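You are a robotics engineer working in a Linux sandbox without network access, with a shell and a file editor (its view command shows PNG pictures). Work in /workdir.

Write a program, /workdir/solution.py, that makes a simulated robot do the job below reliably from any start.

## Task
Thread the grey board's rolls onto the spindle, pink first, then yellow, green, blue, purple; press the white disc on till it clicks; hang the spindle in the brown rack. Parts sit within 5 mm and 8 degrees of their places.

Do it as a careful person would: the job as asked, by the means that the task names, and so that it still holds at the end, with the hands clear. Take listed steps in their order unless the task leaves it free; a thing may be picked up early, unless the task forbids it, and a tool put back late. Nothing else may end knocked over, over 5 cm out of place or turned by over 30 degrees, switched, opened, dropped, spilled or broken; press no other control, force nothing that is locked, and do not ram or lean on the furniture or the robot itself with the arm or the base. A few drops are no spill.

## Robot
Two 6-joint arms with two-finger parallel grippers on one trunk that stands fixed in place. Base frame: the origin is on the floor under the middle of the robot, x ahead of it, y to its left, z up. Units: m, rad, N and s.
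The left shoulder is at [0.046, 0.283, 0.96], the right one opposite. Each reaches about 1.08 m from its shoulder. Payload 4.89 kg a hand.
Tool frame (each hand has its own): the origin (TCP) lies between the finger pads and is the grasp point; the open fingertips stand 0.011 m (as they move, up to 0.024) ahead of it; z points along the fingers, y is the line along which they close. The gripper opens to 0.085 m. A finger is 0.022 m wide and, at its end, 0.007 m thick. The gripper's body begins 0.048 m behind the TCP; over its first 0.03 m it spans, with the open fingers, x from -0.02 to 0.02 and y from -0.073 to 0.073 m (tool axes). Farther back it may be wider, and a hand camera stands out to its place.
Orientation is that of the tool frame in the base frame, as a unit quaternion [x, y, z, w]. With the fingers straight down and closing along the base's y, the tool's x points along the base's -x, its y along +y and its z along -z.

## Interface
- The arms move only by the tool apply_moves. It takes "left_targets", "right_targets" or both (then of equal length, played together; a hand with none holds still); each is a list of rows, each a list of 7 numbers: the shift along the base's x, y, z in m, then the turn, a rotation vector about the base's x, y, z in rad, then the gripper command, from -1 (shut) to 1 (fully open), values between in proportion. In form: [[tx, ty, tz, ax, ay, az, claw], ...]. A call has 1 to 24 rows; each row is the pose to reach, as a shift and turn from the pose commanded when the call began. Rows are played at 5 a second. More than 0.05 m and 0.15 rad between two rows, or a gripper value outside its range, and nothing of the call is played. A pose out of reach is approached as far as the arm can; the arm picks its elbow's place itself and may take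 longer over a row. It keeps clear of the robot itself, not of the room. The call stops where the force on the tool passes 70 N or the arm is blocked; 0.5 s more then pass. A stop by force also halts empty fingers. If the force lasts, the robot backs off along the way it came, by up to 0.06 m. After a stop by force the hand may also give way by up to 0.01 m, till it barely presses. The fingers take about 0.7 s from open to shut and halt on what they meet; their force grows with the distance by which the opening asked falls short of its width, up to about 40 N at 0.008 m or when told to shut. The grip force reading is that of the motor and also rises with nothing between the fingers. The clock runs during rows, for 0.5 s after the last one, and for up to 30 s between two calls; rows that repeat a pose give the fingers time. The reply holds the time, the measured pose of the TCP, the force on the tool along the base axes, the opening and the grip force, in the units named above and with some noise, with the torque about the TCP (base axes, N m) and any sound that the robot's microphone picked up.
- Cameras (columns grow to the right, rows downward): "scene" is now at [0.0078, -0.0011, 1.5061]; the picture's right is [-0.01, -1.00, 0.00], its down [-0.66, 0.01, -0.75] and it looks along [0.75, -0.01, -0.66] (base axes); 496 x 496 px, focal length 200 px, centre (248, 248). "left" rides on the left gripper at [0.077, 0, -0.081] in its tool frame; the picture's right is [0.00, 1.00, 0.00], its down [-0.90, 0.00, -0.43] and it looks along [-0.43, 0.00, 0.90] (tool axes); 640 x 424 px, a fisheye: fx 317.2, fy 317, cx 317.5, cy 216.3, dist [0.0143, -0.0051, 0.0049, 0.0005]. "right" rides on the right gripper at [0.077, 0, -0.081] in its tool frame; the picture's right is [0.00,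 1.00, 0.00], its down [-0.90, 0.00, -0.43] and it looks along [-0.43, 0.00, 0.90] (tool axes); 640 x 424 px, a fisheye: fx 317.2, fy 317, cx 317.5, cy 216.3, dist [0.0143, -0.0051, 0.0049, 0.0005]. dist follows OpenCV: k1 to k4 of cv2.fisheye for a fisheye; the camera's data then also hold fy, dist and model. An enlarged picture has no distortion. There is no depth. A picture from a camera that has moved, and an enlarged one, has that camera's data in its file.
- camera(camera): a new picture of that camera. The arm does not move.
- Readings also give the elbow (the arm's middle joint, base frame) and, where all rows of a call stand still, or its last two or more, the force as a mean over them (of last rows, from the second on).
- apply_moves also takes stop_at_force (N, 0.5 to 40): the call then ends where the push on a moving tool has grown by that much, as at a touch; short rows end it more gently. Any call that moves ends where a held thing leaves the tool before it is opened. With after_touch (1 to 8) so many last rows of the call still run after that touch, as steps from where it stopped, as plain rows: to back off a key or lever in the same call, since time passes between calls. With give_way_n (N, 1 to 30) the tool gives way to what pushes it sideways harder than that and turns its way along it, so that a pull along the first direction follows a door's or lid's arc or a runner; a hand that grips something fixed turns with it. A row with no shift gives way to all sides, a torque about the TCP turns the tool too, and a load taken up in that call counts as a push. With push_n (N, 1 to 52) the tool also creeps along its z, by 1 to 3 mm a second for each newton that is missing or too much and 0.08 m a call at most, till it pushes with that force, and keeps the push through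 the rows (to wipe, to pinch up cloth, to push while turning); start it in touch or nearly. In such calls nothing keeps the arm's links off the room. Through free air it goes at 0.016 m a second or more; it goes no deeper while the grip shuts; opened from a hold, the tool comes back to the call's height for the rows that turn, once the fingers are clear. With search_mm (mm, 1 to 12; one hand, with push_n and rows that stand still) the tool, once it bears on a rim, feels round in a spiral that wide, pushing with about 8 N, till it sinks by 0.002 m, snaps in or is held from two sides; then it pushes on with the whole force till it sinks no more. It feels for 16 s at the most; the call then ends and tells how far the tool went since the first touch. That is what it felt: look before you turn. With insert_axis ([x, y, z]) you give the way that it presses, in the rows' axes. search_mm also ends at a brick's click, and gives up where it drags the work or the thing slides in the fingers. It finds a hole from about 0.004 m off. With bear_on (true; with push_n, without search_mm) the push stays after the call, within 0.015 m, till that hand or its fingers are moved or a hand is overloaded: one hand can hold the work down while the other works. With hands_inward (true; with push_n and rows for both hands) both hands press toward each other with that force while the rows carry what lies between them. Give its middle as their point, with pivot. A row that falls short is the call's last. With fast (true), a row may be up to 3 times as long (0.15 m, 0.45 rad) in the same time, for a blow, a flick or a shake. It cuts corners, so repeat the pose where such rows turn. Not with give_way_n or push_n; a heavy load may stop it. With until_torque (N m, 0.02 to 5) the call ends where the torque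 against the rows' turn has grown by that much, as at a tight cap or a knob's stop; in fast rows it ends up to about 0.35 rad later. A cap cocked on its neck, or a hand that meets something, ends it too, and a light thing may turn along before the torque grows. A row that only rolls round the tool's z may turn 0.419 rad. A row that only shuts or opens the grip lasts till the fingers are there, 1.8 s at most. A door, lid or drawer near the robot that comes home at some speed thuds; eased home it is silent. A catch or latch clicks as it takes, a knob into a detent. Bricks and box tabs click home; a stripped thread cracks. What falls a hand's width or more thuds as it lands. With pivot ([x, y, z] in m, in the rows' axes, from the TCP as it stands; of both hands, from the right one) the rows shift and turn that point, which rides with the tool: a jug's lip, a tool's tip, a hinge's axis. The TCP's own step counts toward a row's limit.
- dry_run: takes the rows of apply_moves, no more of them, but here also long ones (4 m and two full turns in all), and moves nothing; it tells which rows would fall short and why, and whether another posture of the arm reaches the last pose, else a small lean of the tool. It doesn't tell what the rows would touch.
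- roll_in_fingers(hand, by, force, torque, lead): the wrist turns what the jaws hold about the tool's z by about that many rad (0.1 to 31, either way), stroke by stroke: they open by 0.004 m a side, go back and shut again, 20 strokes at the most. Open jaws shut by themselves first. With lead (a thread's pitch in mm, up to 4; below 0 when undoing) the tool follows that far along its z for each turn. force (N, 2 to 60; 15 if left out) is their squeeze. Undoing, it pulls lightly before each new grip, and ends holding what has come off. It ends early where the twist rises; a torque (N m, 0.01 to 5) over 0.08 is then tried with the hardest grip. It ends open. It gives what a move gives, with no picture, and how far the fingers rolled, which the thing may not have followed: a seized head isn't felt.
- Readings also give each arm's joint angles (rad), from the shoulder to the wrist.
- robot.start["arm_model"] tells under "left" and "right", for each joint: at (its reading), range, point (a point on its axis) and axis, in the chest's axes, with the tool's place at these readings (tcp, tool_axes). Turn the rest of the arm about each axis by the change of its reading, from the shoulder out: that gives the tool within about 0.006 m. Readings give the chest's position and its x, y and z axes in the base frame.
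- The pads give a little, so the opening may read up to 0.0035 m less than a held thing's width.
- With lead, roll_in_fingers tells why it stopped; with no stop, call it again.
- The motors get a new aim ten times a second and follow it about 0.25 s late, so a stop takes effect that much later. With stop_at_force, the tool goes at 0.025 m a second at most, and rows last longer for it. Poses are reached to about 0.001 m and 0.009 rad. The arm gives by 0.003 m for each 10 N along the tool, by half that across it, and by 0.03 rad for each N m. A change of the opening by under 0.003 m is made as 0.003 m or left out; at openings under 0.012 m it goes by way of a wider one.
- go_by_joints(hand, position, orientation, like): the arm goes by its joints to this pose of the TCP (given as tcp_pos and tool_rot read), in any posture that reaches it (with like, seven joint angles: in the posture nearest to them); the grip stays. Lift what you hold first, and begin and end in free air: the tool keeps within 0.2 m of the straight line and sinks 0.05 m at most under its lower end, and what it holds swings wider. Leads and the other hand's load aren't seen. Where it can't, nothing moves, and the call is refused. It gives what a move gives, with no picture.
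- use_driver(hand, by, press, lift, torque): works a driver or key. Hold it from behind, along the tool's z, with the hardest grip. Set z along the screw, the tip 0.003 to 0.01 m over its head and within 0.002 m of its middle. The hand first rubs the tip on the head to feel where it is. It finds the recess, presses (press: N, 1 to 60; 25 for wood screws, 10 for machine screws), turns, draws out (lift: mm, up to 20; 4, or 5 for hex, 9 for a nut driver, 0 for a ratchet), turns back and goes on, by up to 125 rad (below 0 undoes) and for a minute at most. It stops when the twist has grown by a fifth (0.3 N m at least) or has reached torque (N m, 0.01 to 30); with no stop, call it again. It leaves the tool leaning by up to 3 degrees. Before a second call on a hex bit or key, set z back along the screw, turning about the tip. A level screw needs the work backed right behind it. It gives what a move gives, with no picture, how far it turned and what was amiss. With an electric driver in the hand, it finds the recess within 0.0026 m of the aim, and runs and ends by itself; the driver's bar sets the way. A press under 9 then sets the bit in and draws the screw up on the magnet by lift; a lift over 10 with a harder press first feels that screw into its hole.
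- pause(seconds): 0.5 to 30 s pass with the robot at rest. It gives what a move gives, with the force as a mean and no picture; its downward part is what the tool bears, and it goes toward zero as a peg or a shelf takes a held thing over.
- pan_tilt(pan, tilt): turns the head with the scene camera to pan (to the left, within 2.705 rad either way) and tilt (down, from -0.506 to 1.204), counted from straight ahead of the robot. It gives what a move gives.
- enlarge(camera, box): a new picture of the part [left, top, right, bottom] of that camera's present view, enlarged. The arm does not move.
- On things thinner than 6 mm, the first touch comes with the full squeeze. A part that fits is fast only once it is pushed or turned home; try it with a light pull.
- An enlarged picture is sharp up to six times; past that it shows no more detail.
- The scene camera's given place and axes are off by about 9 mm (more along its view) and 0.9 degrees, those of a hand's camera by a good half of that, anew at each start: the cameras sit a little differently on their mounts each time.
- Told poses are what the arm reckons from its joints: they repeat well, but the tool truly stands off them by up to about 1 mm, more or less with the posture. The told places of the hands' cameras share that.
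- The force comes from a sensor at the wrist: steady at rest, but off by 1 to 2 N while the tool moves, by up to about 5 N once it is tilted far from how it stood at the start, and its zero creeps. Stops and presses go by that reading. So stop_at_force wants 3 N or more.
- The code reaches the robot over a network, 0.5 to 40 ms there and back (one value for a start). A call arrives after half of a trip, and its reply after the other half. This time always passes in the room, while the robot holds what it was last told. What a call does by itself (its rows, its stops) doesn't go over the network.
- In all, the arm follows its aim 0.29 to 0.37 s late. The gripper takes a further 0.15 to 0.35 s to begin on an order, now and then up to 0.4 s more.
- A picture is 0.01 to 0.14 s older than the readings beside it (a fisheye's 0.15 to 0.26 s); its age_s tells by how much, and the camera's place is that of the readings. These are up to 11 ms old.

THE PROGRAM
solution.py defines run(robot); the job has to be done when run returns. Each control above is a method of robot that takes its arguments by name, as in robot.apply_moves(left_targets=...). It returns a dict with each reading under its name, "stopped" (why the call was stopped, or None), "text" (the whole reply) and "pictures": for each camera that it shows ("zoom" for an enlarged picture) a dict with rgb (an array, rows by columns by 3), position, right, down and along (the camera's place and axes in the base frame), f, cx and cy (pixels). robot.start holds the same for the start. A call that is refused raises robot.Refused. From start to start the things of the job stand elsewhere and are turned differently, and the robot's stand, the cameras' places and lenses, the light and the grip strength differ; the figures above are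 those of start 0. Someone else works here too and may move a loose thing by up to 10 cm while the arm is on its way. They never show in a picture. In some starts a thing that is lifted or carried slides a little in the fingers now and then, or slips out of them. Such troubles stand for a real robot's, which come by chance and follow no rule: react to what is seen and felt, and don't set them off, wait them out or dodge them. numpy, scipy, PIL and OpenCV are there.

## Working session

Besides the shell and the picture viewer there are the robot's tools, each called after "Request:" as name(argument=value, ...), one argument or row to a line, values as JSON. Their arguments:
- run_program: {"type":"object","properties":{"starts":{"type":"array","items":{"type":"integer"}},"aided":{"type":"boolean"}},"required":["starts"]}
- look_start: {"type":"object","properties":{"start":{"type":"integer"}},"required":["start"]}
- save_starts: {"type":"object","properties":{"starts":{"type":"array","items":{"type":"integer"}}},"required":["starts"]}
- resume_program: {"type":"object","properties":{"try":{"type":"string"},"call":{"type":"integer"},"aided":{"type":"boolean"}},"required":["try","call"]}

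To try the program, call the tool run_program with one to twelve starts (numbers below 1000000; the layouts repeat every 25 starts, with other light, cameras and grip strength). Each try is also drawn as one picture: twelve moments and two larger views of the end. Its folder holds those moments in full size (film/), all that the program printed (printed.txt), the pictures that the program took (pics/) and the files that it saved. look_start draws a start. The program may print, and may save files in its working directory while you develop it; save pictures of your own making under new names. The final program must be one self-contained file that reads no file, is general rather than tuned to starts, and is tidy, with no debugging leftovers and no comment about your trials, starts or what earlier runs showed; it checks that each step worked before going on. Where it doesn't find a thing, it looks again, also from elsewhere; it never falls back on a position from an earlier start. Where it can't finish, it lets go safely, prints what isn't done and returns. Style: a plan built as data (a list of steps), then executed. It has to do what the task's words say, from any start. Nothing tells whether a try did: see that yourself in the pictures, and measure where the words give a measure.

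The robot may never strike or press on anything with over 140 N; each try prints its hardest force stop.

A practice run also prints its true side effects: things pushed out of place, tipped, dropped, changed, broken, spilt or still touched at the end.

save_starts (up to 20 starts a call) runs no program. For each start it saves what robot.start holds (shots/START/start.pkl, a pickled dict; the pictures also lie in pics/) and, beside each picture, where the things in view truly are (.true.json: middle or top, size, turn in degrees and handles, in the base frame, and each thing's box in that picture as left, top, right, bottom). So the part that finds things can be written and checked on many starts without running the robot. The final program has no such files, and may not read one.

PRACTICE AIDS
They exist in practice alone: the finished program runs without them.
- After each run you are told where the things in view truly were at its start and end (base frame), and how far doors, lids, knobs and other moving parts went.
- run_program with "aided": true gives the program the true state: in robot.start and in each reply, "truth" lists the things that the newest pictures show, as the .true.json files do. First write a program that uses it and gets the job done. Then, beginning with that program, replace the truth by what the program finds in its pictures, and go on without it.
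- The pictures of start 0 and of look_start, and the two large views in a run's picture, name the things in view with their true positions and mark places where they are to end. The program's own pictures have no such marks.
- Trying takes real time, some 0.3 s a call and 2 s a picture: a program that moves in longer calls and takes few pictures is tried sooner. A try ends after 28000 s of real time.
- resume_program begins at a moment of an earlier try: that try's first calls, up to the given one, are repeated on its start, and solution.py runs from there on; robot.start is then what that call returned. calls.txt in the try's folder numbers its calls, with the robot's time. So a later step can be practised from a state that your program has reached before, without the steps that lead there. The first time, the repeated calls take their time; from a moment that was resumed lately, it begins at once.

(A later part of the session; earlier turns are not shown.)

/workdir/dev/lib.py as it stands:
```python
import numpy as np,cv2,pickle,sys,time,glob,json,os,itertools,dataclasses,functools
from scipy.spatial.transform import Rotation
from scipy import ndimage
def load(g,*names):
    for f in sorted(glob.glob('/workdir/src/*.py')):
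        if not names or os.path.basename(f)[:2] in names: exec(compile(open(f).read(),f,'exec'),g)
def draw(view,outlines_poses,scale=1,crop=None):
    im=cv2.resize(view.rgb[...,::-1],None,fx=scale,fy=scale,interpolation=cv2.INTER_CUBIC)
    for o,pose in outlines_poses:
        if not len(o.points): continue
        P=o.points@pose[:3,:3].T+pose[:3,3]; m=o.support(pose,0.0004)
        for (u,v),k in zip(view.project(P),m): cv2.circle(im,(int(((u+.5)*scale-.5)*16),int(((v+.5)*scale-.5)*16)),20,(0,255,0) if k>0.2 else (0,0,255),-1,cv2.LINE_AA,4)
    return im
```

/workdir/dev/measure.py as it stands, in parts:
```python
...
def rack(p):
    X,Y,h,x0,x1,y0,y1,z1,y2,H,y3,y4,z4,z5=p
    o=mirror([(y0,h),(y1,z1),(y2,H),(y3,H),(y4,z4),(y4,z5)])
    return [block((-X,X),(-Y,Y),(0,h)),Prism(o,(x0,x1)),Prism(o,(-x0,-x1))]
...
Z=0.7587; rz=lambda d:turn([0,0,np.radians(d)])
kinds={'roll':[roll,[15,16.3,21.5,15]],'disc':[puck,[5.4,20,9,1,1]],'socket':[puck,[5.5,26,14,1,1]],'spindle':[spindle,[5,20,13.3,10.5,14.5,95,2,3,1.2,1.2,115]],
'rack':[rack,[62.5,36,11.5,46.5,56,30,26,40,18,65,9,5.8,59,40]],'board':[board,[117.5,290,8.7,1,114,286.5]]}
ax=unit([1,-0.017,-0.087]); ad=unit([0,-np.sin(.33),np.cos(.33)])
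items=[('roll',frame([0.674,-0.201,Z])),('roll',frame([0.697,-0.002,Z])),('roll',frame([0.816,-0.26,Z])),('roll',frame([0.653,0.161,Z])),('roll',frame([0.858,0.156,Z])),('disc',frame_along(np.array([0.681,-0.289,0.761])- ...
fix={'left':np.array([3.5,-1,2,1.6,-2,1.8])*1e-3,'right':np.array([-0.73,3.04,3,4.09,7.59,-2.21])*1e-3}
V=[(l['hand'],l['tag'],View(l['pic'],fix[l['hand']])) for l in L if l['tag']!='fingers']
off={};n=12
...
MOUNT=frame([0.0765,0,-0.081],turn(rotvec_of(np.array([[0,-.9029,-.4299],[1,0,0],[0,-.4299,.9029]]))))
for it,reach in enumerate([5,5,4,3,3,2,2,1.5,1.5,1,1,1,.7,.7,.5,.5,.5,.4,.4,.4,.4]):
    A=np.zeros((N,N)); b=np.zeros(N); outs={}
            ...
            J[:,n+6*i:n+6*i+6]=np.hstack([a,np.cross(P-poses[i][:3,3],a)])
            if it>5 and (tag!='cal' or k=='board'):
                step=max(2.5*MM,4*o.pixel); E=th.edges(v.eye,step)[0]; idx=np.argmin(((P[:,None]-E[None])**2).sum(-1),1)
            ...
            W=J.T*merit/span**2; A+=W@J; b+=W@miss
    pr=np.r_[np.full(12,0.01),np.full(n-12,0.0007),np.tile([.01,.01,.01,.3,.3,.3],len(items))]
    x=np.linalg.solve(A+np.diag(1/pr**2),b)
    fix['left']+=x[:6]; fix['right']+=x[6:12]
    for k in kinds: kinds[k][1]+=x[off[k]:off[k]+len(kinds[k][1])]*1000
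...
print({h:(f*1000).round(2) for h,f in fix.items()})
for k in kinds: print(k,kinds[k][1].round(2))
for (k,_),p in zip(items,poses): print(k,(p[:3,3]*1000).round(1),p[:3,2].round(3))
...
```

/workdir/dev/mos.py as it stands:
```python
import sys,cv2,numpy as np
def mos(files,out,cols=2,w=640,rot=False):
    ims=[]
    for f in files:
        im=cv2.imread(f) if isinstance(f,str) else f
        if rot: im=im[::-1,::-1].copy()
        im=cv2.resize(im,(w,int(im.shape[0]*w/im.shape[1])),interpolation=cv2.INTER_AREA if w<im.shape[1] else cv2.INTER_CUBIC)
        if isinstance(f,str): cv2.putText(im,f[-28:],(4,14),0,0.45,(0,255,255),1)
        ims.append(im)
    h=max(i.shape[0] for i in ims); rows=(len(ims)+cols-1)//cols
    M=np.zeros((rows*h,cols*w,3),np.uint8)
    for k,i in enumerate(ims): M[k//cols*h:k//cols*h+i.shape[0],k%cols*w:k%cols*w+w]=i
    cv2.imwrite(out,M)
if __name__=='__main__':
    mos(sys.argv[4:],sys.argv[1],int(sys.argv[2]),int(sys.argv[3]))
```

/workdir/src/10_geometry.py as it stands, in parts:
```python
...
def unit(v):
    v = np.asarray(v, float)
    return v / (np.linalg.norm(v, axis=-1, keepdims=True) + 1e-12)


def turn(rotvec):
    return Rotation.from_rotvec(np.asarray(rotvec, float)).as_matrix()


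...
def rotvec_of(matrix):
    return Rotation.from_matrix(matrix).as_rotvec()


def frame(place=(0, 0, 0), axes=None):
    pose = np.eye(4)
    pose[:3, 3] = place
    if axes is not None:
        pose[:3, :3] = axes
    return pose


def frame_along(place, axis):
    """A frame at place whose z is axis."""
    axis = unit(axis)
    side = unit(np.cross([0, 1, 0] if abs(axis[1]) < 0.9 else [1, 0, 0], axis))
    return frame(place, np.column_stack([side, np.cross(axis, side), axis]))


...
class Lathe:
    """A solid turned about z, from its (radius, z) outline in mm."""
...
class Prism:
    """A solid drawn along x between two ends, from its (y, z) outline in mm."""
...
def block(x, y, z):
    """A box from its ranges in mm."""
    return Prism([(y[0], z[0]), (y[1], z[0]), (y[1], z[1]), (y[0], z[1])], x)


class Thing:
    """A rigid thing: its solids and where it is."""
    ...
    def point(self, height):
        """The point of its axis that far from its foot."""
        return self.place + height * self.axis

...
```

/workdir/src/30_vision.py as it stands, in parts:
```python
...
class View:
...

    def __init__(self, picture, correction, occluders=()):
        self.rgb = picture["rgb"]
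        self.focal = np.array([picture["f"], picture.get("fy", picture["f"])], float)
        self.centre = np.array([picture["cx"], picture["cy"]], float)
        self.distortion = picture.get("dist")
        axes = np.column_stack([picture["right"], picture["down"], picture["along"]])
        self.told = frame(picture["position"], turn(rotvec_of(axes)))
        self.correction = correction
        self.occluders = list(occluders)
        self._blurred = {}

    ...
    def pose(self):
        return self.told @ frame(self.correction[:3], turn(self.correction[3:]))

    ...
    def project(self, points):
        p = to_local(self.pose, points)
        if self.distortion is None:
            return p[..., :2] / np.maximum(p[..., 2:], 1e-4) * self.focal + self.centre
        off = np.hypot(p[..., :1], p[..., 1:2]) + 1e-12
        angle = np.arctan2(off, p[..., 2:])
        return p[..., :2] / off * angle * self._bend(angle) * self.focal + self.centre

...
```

View /workdir/pics/a.png

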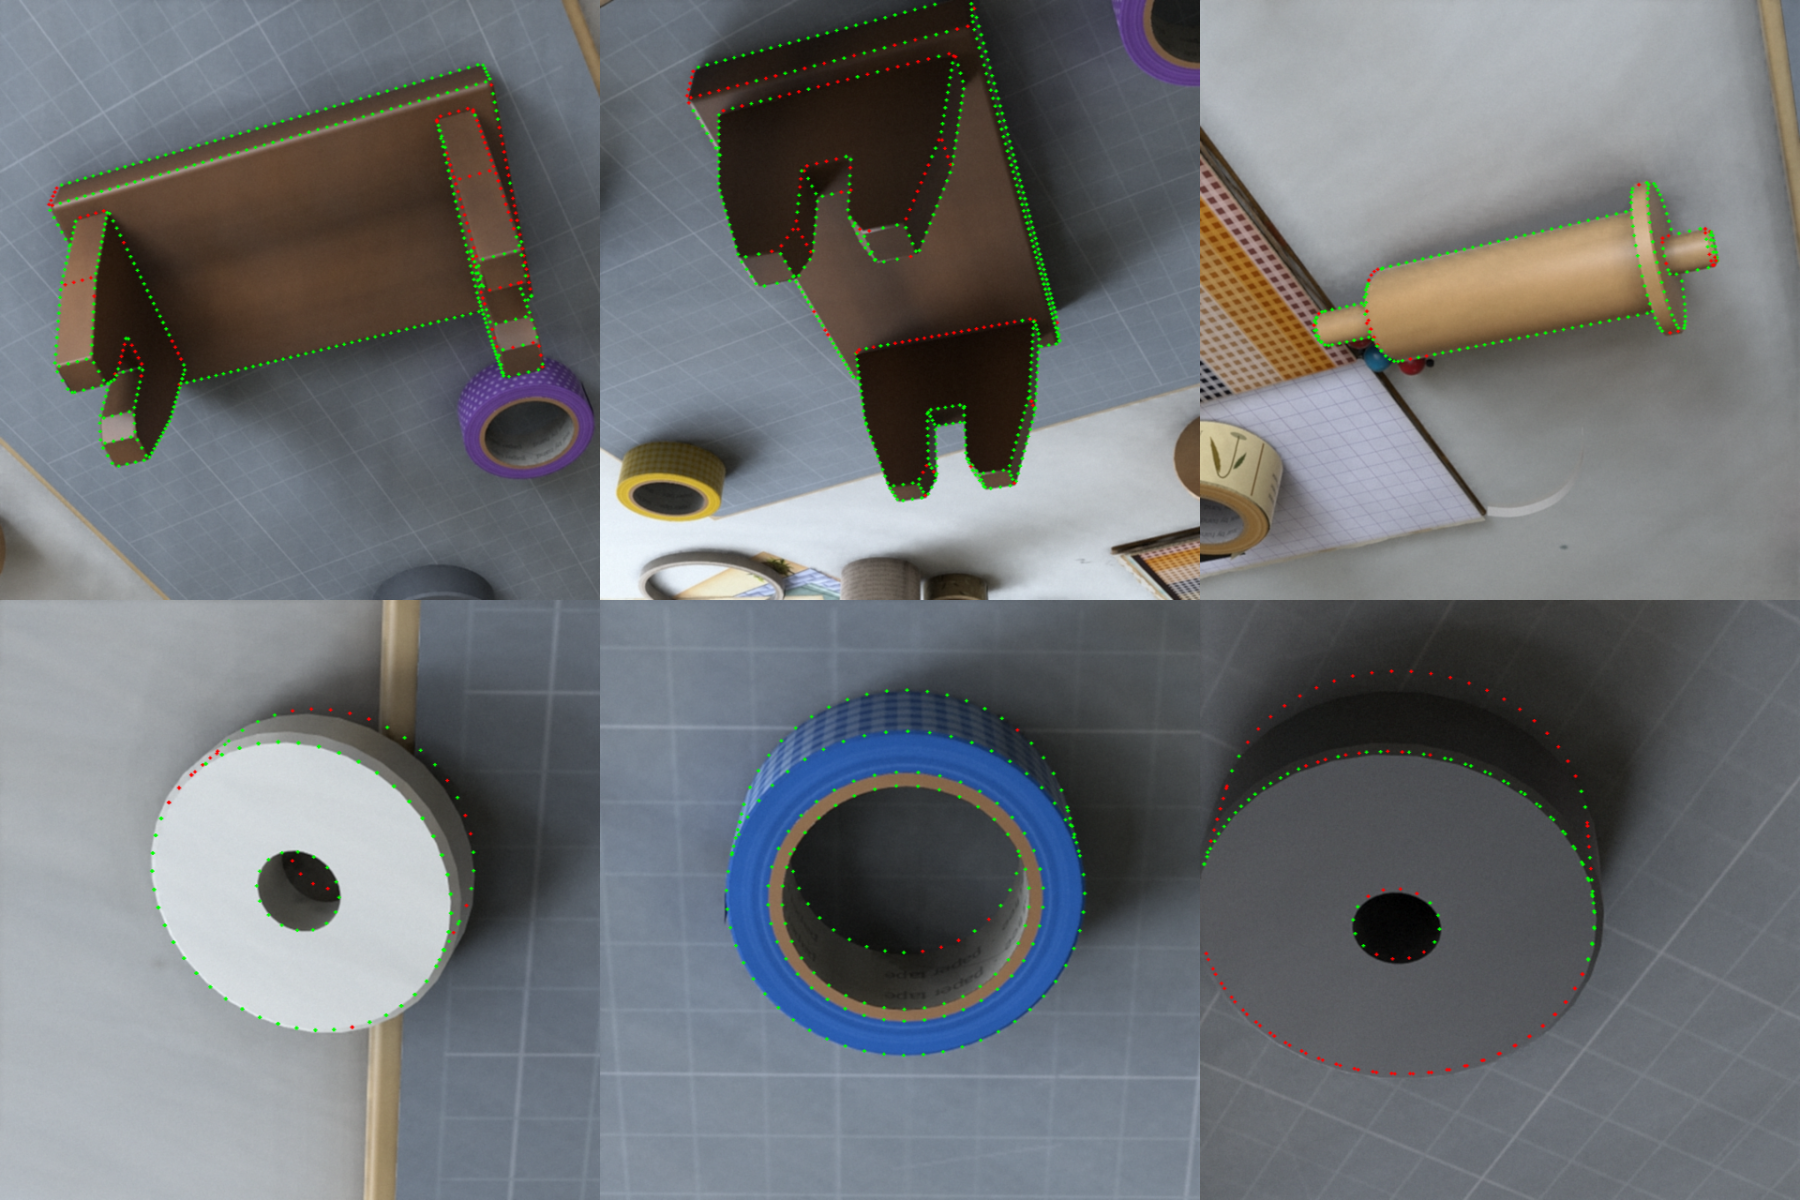

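```bash
cd /workdir/dev; python3 - <<'E'
s=open('measure.py').read()
s=s.replace("[5.4,20,9,1,1]","[5.3,20,9,.9,.9]").replace("[5.5,26,14,1,1]","[5.6,26,14,1,1]").replace("[0.78,0.085,Z]","[0.7705,0.0855,Z]").replace("[5,20,13.3,10.5,14.5,95,2,3,1.2,1.2,115]","[5,20,13.5,12,16,94,2.2,2,1.1,1.2,115]").replace("[62.5,36,11.5,46.5,56,30,26,40,18,65,9,5.8,59,40]","[62.5,36,12,46.8,56.5,30,26,41,18,65,9,5.7,59,41]")
s=s.replace("np.array([3.5,-1,2,1.6,-2,1.8])","np.array([2.21, -2.72,  3.71, -0.61,  1.7 ,  3.05])").replace("np.array([-0.73,3.04,3,4.09,7.59,-2.21])","np.array([-1.92,  3.48,  7.53,  1.86, 10.26, -6.72])")
s=s.replace("n=12\n","n=18\n").replace("[5,5,4,3,3,2,2,1.5,1.5,1,1,1,.7,.7,.5,.5,.5,.4,.4,.4,.4]","[3,2,2,1,1,.6,.6,.5,.5,.5,.5,.4,.4,.4,.4,.4,.4,.3,.3,.3,.3]")
s=s.replace("            if it>5 and","""            uv=v.project(P); sl=np.stack([v.project(P+1e-5*e)-uv for e in np.eye(3)],-1)/1e-5; nn=np.einsum('nij,nj->ni',np.linalg.pinv(sl).transpose(0,2,1),a)
            J[:,12+c//2]=((uv-v.centre)*nn).sum(1); J[:,13+c//2:15+c//2]=nn*v.focal[0]
            if it>7 and""")
s=s.replace("np.full(12,0.01),np.full(n-12,0.0007),np.tile([.01,.01,.01,.3,.3,.3],len(items))]","""np.full(12,0.01),np.tile([0.01,PP,PP],2),np.full(n-18,0.0003),np.tile([.01,.01,.01,.3,.3,.3],len(items))]
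    for k,ii in {'roll':[2,3],'disc':[1,2],'spindle':[10],'rack':[0,1,9],'socket':[2]}.items(): pr[off[k]+np.array(ii)]=1e-7
    for i,(k,_) in enumerate(items):
        if k in('roll','socket','rack','board'): pr[n+6*i+3:n+6*i+5]=1e-5""")
s=s.replace("    fix['left']+=","""    intr+=x[12:18]
    for h,t,v in V: c=12 if h=='left' else 15; v.focal*=1+x[c]; v.centre+=x[c+1:c+3]*v.focal
    fix['left']+=""").replace("off={};","PP=float(sys.argv[1]);intr=np.zeros(6);off={};").replace("for k in kinds: print(k,","print(intr*1000)\nfor k in kinds: print(k,")
s=s.replace("frame_along(np.array([0.946,-0.049,0.766])-0.0575*ax,ax)","frame_along([.889,-.0502,.7708],[0.996,0.035,-0.086])")
open('measure.py','w').write(s)
E
export OMP_NUM_THREADS=1 OPENBLAS_NUM_THREADS=1; python3 measure.py 0.01 & python3 measure.py 1e-7 > /tmp/o; wait; cat /tmp/o
```

```text
{'left': array([  1.5 ,  -2.96,   4.5 ,   4.33, -10.98,   4.58]), 'right': array([-2.14,  3.34,  6.16,  7.26,  2.41, -6.6 ])}
[ -2.66304223 -14.75969854  -6.19434789   2.86803513  -8.76489868  -6.11381198]
roll [14.82 16.53 21.5  15.  ]
disc [ 5.25 20.    9.    0.92  1.15]
socket [ 5.47 25.95 14.    1.    1.04]
spindle [  5.04  19.43  13.51  11.76  15.91  94.19   2.11   2.12   0.84   1.2  115.  ]
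rack [62.5  36.   12.74 46.95 56.48 29.96 25.91 40.91 17.68 65.    9.04  5.7  58.52 40.72]
board [117.76 287.56   7.34   1.73 113.33 286.11]
roll [ 673.7 -200.7  758.6] [ 0. -0.  1.]
roll [696.9  -1.8 758.7] [0. 0. 1.]
roll [ 815.8 -259.7  758.3] [ 0. -0.  1.]
roll [653.4 161.8 758.5] [0. 0. 1.]
roll [858.7 156.2 758.5] [0. 0. 1.]
disc [ 680.9 -286.8  756.3] [-0.008 -0.333  0.943]
socket [770.4  85.3 759. ] [-0. -0.  1.]
spindle [889.  -50.2 770.8] [ 0.996  0.036 -0.087]
rack [728.8 -99.5 758.9] [-0. -0.  1.]
board [750.1  10.1 758.5] [0. 0. 1.]
{'left': array([ 1.69, -2.92,  3.53, -1.52,  3.27,  3.56]), 'right': array([-2.21,  3.43,  5.25,  1.3 , 11.4 , -6.38])}
[-0.92155438 -0.00000027 -0.00000014  5.14545533 -0.00000032 -0.0000004 ]
roll [14.85 16.57 21.5  15.  ]
disc [ 5.26 20.    9.    0.9   1.11]
socket [ 5.49 26.   14.    1.    1.03]
spindle [  5.05  19.42  13.52  11.54  15.7   94.11   2.11   2.01   0.6    1.14 115.  ]
rack [62.5  36.   12.58 47.01 56.51 29.98 25.93 40.82 17.72 65.    9.04  5.69 58.38 40.73]
board [117.89 287.33   7.02   1.34 113.54 286.41]
roll [ 673.7 -200.7  758.7] [ 0. -0.  1.]
roll [696.8  -1.9 758.8] [-0.  0.  1.]
roll [ 815.9 -259.8  758.1] [ 0. -0.  1.]
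roll [653.1 161.7 758.3] [-0.  0.  1.]
roll [858.8 156.5 758.2] [0. 0. 1.]
disc [ 680.9 -286.8  756.4] [-0.01  -0.333  0.943]
socket [770.4  85.4 758.9] [-0. -0.  1.]
spindle [889.1 -50.3 771. ] [ 0.995  0.037 -0.089]
rack [728.8 -99.5 759.2] [-0. -0.  1.]
board [750.   10.2 758.1] [0. 0. 1.]
```

View /workdir/pics/a.png

```bash
cd /workdir; python3 - <<'E'
import pickle,os,numpy as np
A=[]
for s in os.listdir('shots'):
    d=pickle.load(open(f'shots/{s}/start.pkl','rb')); p=d['pictures']
    A.append([*d['chest position'],*d['left_tcp_pos'],*d['right_tcp_pos'],p['left']['f'],p['right']['f'],p['left']['cx'],p['right']['cy']])
A=np.array(A); np.set_printoptions(suppress=True,linewidth=160); print(A.min(0),A.max(0),sep='\n')
from scipy.spatial.transform import Rotation as R
for h in('left','right'):
    B=[]
    for s in os.listdir('shots'):
        d=pickle.load(open(f'shots/{s}/start.pkl','rb')); p=d['pictures'][h]; M=R.from_quat(d[h+'_tool_rot']).as_matrix()
        B.append([*(M.T@(p['position']-np.array(d[h+'_tcp_pos']))),*(M.T@p['along']),*(M.T@p['right'])])
    print(np.mean(B,0).round(5),np.std(B,0).round(5),sep='\n')
E
cat > src/00_head.py <<'E'
"""Threads five tape rolls onto a spindle, presses its end disc on and hangs it in the rack."""

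import itertools
from dataclasses import dataclass

import cv2
import numpy as np
from scipy import ndimage
from scipy.spatial.transform import Rotation


E
cat > src/20_shapes.py <<'E'
# ---------------------------------------------------------------- the things of the job

COLOURS = ("pink", "yellow", "green", "blue", "purple")

ROLL = [Lathe([(14.9, 0), (21.5, 0), (21.5, 15), (16.55, 15), (14.9, 15)])]
DISC = [Lathe([(5.25, 0), (20, 0), (20, 7.9), (19.1, 9), (5.25, 9)])]
SOCKET = [Lathe([(5.5, 0), (26, 0), (26, 13), (25, 14), (5.5, 14)])]
SPINDLE = [Lathe([(0, 0), (4, 0), (5, 1), (5, 11.8), (19.5, 11.8), (19.5, 16), (13.5, 16), (13.5, 92),
                  (11.4, 94), (5, 94), (5, 113.8), (3.9, 115), (0, 115)])]
HALF_UPRIGHT = [(30, 12.3), (26, 41), (17.8, 65), (9, 65), (5.7, 58.6), (5.7, 41)]
UPRIGHT = HALF_UPRIGHT + [(-y, z) for y, z in reversed(HALF_UPRIGHT)]
RACK = [block((-62.5, 62.5), (-36, 36), (0, 12.3)), Prism(UPRIGHT, (47, 56.5)), Prism(UPRIGHT, (-47, -56.5))]
BOARD = [block((-117.5, 117.5), (-290, 290), (-8.7, -1.3)), block((-113.5, 113.5), (-286, 286), (-1.3, 0))]


E
cat > src/40_arm.py <<'E'
# ---------------------------------------------------------------- the robot's shape and reach

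SHOULDER = np.array([0.06, 0.42, 0.96])
UPPER_ARM, FOREARM, WRIST_OFFSET, WRIST_LENGTH, TOOL_LENGTH = 0.425, 0.392, 0.134, 0.1, 0.242
FULL_OPENING = 0.085
PAD_HALF_WIDTH = 11 * MM
DOWN = np.diag([-1.0, 1.0, -1.0])
CAMERA_MOUNT = frame((0.0767, 0, -0.0811), turn((0, -0.4445, 0)) @ turn((0, 0, np.pi / 2)))


def tool_axes(heading, lean):
    """Fingers down, leaning by lean degrees toward heading; the camera trails behind them."""
    return turn(UP * np.radians(heading)) @ turn((0, -np.radians(lean), 0)) @ DOWN


def fingertip(opening):
    """How far the fingertips stand ahead of the tool point."""
    return np.interp(opening, [0.025, 0.0425, 0.055, 0.068, 0.085], [24.4, 22.8, 20.6, 17.5, 11.4]) * MM


def finger_joints(opening):
    """(y, z) in mm of a finger's pad root, its outer knee and its outer knuckle."""
    half, tip = opening / 2 / MM, fingertip(opening) / MM
    knuckle = (np.interp(half, [0, 21, 42.5], [53, 60, 60]), np.interp(half, [0, 21, 42.5], [-64, -74, -89]))
    return (half + 7, tip - 42), (half + 23, tip - 49), knuckle


def hand_balls(opening):
    """Balls (x, y, z, radius) that cover the hand, in the tool frame; the pads' come first."""
    half, tip = opening / 2 / MM, fingertip(opening) / MM
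    pads = [(x, y, tip, 0) for x in (-11, 0, 11) for y in (half, half + 7)]
    pads += [(x, half + 3.7, tip - back, 3.8) for x in (-7.5, 0, 7.5) for back in range(4, 40, 7)]
    root, knee, knuckle = finger_joints(opening)
    links = [(x, *spot, 7) for x in (-7, 7) for spot in np.linspace(root, knee, 3)]
    links += [(x, *spot, 7) for x in (-12, 0, 12) for spot in np.linspace(root, (13, -80), 6)[1:]]
    links += [(x, *spot, 8) for x in (-6, 6) for spot in np.linspace(knee, knuckle, 5)]
    body = [(x, y, -57, 9) for x in (-7, 7) for y in (0, 10, 20)] + [(0, 0, -80, 22), (0, 25, -88, 20)]
    body += [(27 * np.cos(a), 27 * np.sin(a), -108, 12) for a in np.linspace(0, np.pi, 7)]
    body += [(0, 0, z, 40) for z in range(-135, -275, -27)]
    body += [(79, 0, -97, 20), (62, 0, -109, 9), (46, 0, -117, 9), (-42, 8, -93, 15), (-42, 8, -110, 15)]
    pads, rest = (np.array(part, float) * MM for part in (pads, links + body))
    mirror = np.array([1, -1, 1, 1])
    return np.vstack([pads, pads * mirror]), np.vstack([rest, (rest * mirror)[rest[:, 1] > MM]])


def finger_solids(opening):
    """The fingers and the palm, as they block the hand camera's view."""
    half, tip = opening / 2 / MM, fingertip(opening) / MM
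    root, knee, knuckle = finger_joints(opening)
    pad = [(half - 0.5, tip + 1), (half + 9, tip + 1), (half + 12, tip - 38), (half - 0.5, tip - 38)]
    links = [(half - 1, tip - 37), (knee[0] + 8, knee[1] + 8), (knuckle[0] + 8, knuckle[1] - 6),
             (0, -100), (0, -48), (min(half, 20) - 0.5, -48)]
    return [Prism([(side * y, z) for y, z in outline], (-width, width))
            for side in (-1, 1) for outline, width in ((pad, 12), (links, 20))]


@dataclass
class Posture:
    wrist: np.ndarray    # heading of the arm, then the pitch, sway and roll of the wrist
    balls: np.ndarray    # (x, y, z, radius) along the wrist and forearm
    ease: float          # 0 at a limit of the arm, 1 well within all of them


def posture(side, pose):
    """How the arm (side 1 left, -1 right) holds the tool at pose; None if it can't."""
    shoulder = SHOULDER * [1, side, 1]
    x, z = pose[:3, 0], pose[:3, 2]
    centre = pose[:3, 3] - TOOL_LENGTH * z
    out = centre - shoulder
    if np.hypot(out[0], out[1]) < 0.3:
        return None
    heading = np.arctan2(out[1], out[0]) + side * np.arcsin(WRIST_OFFSET / np.hypot(out[0], out[1]))
    ahead, left = turn(UP * heading).T[:2]
    link = unit(np.cross(z, left))
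    pitch, sway = np.arctan2(link[2], link @ ahead), np.arcsin(np.clip(z @ left, -1, 1))
    roll = np.arctan2(np.cross(x, link) @ z, -link @ x)
    inner = centre - WRIST_LENGTH * link
    outer = inner + side * WRIST_OFFSET * left
    span = np.linalg.norm(outer - shoulder)
    ease = min((UPPER_ARM + FOREARM - 0.004 - span) / 0.025, (span - 0.32) / 0.05, (2.92 - abs(roll)) / 0.3,
               (1.25 - abs(sway)) / 0.25, (1.9 - abs(pitch)) / 0.4, 1)
    if ease <= 0:
        return None
    rise = np.arccos((UPPER_ARM ** 2 + span ** 2 - FOREARM ** 2) / (2 * UPPER_ARM * span))
    elbow = shoulder + UPPER_ARM * turn(-left * rise) @ unit(outer - shoulder)
    spots = np.vstack([np.linspace(centre, inner - 0.02 * link, 5),
                       np.linspace(inner, outer + side * 0.02 * left, 6), np.linspace(outer, elbow, 12)[:7]])
    return Posture(np.array([heading, pitch, sway, roll]), np.column_stack([spots, [0.046] * len(spots)]), ease)


def wrist_axes(wrist):
    heading, pitch, sway, roll = wrist
    return turn(UP * heading) @ turn((0, -pitch, 0)) @ turn((sway, 0, 0)) @ DOWN @ turn(UP * roll)


E
cat > dev/t_kin.py <<'E'
from lib import *; load(globals(),'00','10','20','30','40')
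np.set_printoptions(suppress=True,precision=3)
print(CAMERA_MOUNT)
for side,p,h,l in[(-1,[0.7,-0.1,0.95],50,10),(1,[0.7,0.1,0.95],-120,30),(-1,[0.62,-0.25,1.0],90,0),(1,[0.62,0.22,1.05],-90,55)]:
    T=frame(p,tool_axes(h,l)); q=posture(side,T); print(q.wrist,q.ease,abs(wrist_axes(q.wrist)-T[:3,:3]).max())
print([len(b) for b in hand_balls(.05)])
E
cd dev; python3 t_kin.py
```

```text
[ -0.0003  -0.0002   0.9598   0.509    0.1204   1.0143   0.495   -0.3968   1.0066 317.2    317.2    317.5    216.3   ]
[  0.0001   0.0002   0.9603   0.6948   0.376    1.1131   0.7057  -0.0961   1.1091 317.2    317.2    317.5    216.3   ]
[ 0.07682 -0.00014 -0.08182 -0.43044 -0.00032  0.90261 -0.0002   1.       0.00024]
[0.00065 0.00061 0.00015 0.0008  0.00093 0.00039 0.00114 0.      0.00102]
[ 0.07683 -0.00004 -0.08076 -0.43032 -0.00012  0.90267 -0.00002  1.       0.00013]
[0.00038 0.00049 0.00017 0.00073 0.00091 0.00035 0.0013  0.      0.00105]
[[ 0.    -0.903 -0.43   0.077]
 [ 1.     0.     0.     0.   ]
 [ 0.    -0.43   0.903 -0.081]
 [ 0.     0.     0.     1.   ]]
[ 0.24   0.141  0.103 -0.626] 1 1.1102230246251565e-16
[-0.114 -0.226 -0.477  2.035] 1 4.996003610813204e-16
[ 0.064  0.     0.    -1.507] 1 2.220446049250313e-16
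[ 0.238 -0.325 -0.921  1.972] 1 1.1102230246251565e-16
[48, 100]
```

```bash
cd /workdir/dev; python3 - <<'E'
from lib import *
L=pickle.load(open('/workdir/runs/005_start2/log.pkl','rb'))
np.set_printoptions(suppress=True,precision=2,linewidth=150)
for h in('left','right'):
    A=np.array([[*(Rotation.from_quat(l['rot']).as_matrix().T@(l['pic']['position']-np.array(l['pos']))*1000),*(l['pic']['position']-np.array(l['pos'])-Rotation.from_quat(l['rot']).apply([.077,0,-.081]))*1000] for l in L if l['hand']==h]); print(A[:12],A.std(0))
E
```

```text
[[ 76.2    0.49 -81.7    0.8    0.49   0.7 ]
 [ 76.96   1.41 -81.82   1.11   0.88   0.83]
 [ 77.72   0.83 -81.88   0.94   0.49   0.94]
 [ 76.07  -0.09 -81.74   0.71   0.59   0.74]
 [ 75.93   0.58 -81.4    0.73   0.58   0.88]
 [ 76.23   0.49 -82.05   1.09   0.49   0.72]
 [ 76.27   0.74 -81.9    0.72   0.73   0.91]
 [ 76.94   1.19 -82.03   0.97   0.7    1.03]
 [ 76.18   0.71 -81.36   0.65   0.6    0.72]
 [ 76.06   0.88 -81.65   0.94   0.89   0.65]
 [ 75.95   0.44 -81.91   1.04   0.44   0.92]
 [ 76.16   0.8  -81.75   0.84   0.81   0.75]] [0.47 0.34 0.2  0.17 0.15 0.12]
[[ 77.1    0.4  -80.8   -0.1    0.4   -0.2 ]
 [ 76.62   0.53 -80.7   -0.16   0.63  -0.3 ]
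 [ 76.16  -0.07 -80.7   -0.07   0.81  -0.37]
 [ 77.49   0.31 -80.74  -0.13   0.56  -0.26]
 [ 77.54   0.75 -80.96  -0.45   0.75  -0.31]
 [ 76.64   0.55 -80.85   0.29   0.55  -0.27]
 [ 77.     0.65 -80.6   -0.     0.65  -0.4 ]
 [ 76.53   0.59 -80.51  -0.24   0.77  -0.4 ]
 [ 77.63   0.9  -80.71   0.07   1.    -0.53]
 [ 76.62  -0.11 -80.2    0.12   0.73  -0.5 ]
 [ 76.7    0.5  -80.72   0.16   0.59  -0.22]
 [ 76.44   0.43 -80.72  -0.2    0.73  -0.07]] [0.46 0.32 0.19 0.18 0.18 0.13]
```

```bash
cd /workdir; python3 - <<'E'
s=open('src/30_vision.py').read()
s=s.replace('''    def __init__(self, picture, correction, occluders=()):''','''    def __init__(self, picture, tool_place, correction, opening):''')
s=s.replace('''        axes = np.column_stack([picture["right"], picture["down"], picture["along"]])
        self.told = frame(picture["position"], turn(rotvec_of(axes)))
        self.correction = correction
        self.occluders = list(occluders)
''','''        axes = turn(rotvec_of(np.column_stack([picture["right"], picture["down"], picture["along"]])))
        self.tool = frame(tool_place, axes @ CAMERA_MOUNT[:3, :3].T)
        self.told = self.tool @ CAMERA_MOUNT
        self.correction = correction
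        self.occluders = [Thing("fingers", finger_solids(opening), self.tool)]
''')
open('src/30_vision.py','w').write(s)
s=open('src/40_arm.py').read()
s=s.replace("frame((0.0767, 0, -0.0811), turn((0, -0.4445, 0))","frame((0.077, 0, -0.081), turn((0, -0.4448, 0))")
open('src/40_arm.py','w').write(s)
E
cat > /tmp/hand0.py <<'E'
class Hand:
    def __init__(self, robot, name):
        self.robot, self.name = robot, name
        self.side = 1 if name == "left" else -1
        self.correction = np.zeros(6)
        self.reading = robot.start
        self.aim = self.pose
        self.claw = 1.0
    @property
    def pose(self):
        return frame(self.reading[self.name + "_tcp_pos"], Rotation.from_quat(self.reading[self.name + "_tool_rot"]).as_matrix())
    def play(self, poses, **options):
        for k in range(0,len(poses),24):
            rows=[[*(p[:3,3]-self.aim[:3,3]),*rotvec_of(p[:3,:3]@self.aim[:3,:3].T),self.claw] for p in poses[k:k+24]]
            self.reading=self.robot.apply_moves(**{self.name+"_targets":np.array(rows).tolist()},**options)
            self.aim=poses[k:k+24][-1]
            if self.reading['stopped']: print(self.reading['stopped']); self.aim=self.pose; return
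        print(self.name,((self.pose-self.aim)[:3,3]*1000).round(1),(rotvec_of(self.pose[:3,:3]@self.aim[:3,:3].T)*1000).round(1))
    def go(self,goal):
        a,b=posture(self.side,self.aim).wrist,posture(self.side,goal).wrist
        n=int(max(np.linalg.norm((goal-self.aim)[:3,3])/0.04,np.abs(a-b)[1:].sum()/0.12+abs(a-b)[0]/.12,1))+1
        self.play([frame(self.aim[:3,3]+(goal-self.aim)[:3,3]*t,wrist_axes(a+(b-a)*t)) for t in np.linspace(0,1,n+1)[1:]]+[goal]*3)
def looking(target,heading,lean,dist):
    R=tool_axes(heading,lean); cam=frame((0,0,0),R)@CAMERA_MOUNT
    return frame(np.array(target)-cam[:3,2]*dist-cam[:3,3],R)
def run(robot):
    import pickle
    H={n:Hand(robot,n) for n in('left','right')}; log=[]; T={}
    def shot(h,tag,box=None):
        r=robot.camera(camera=h.name) if box is None else robot.enlarge(camera=h.name,box=box)
        log.append(dict(hand=h.name,tag=tag,pic=r['pictures'][h.name if box is None else 'zoom'],pos=h.pose[:3,3],w=h.reading[h.name+'_grip_width']))
        for t in r['truth']: T[t['name']]=t
    def park(h): h.go(frame((0.52,h.side*0.45,1.05),tool_axes(0,0)))
    park(H['left'])
    for n in('right','left'):
        h=H[n]; s=-h.side
        for x,y,heading,lean,d in[(0.78,-0.15,0,-15,0.35),(0.78,-0.20,-70,-5,0.31),(0.88,-0.08,15,15,0.35),(0.82,-0.02,80,0,0.31)]:
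            h.go(looking((x,s*y-0.05,0.76),s*heading,lean,d)); shot(h,'survey')
        P={k:np.array(t['centre']) for k,t in T.items() if 'washi roll' in k or k in('end disc','wooden spindle','walnut tape rack')}
        if 'grey craft board' in T: P['socket']=np.array(T['grey craft board']['centre'])+[0.0205,0.0753,0.008]
        for k,p in sorted(P.items(),key=lambda kp:kp[1][1]*h.side):
            if (p[1]>-0.03)!=(n=='left'): continue
            for heading,lean in[(s*20,0),(s*20,10),(s*20,20),(s*20,30)]:
                g=looking(p,heading,lean,0.25+lean*0.001); q=posture(h.side,g)
                if q and q.ease>0.2 and g[2,3]>0.9: break
            else: continue
            h.go(g); w=110 if k in('wooden spindle','walnut tape rack') else 56
            shot(h,k,[318-w,216-w,318+w,216+w])
        park(h)
    pickle.dump((log,T),open('log.pkl','wb'))
E
cat src/00* src/10* src/20* src/30* src/40* /tmp/hand0.py > solution.py
```

```text
(no output)
```

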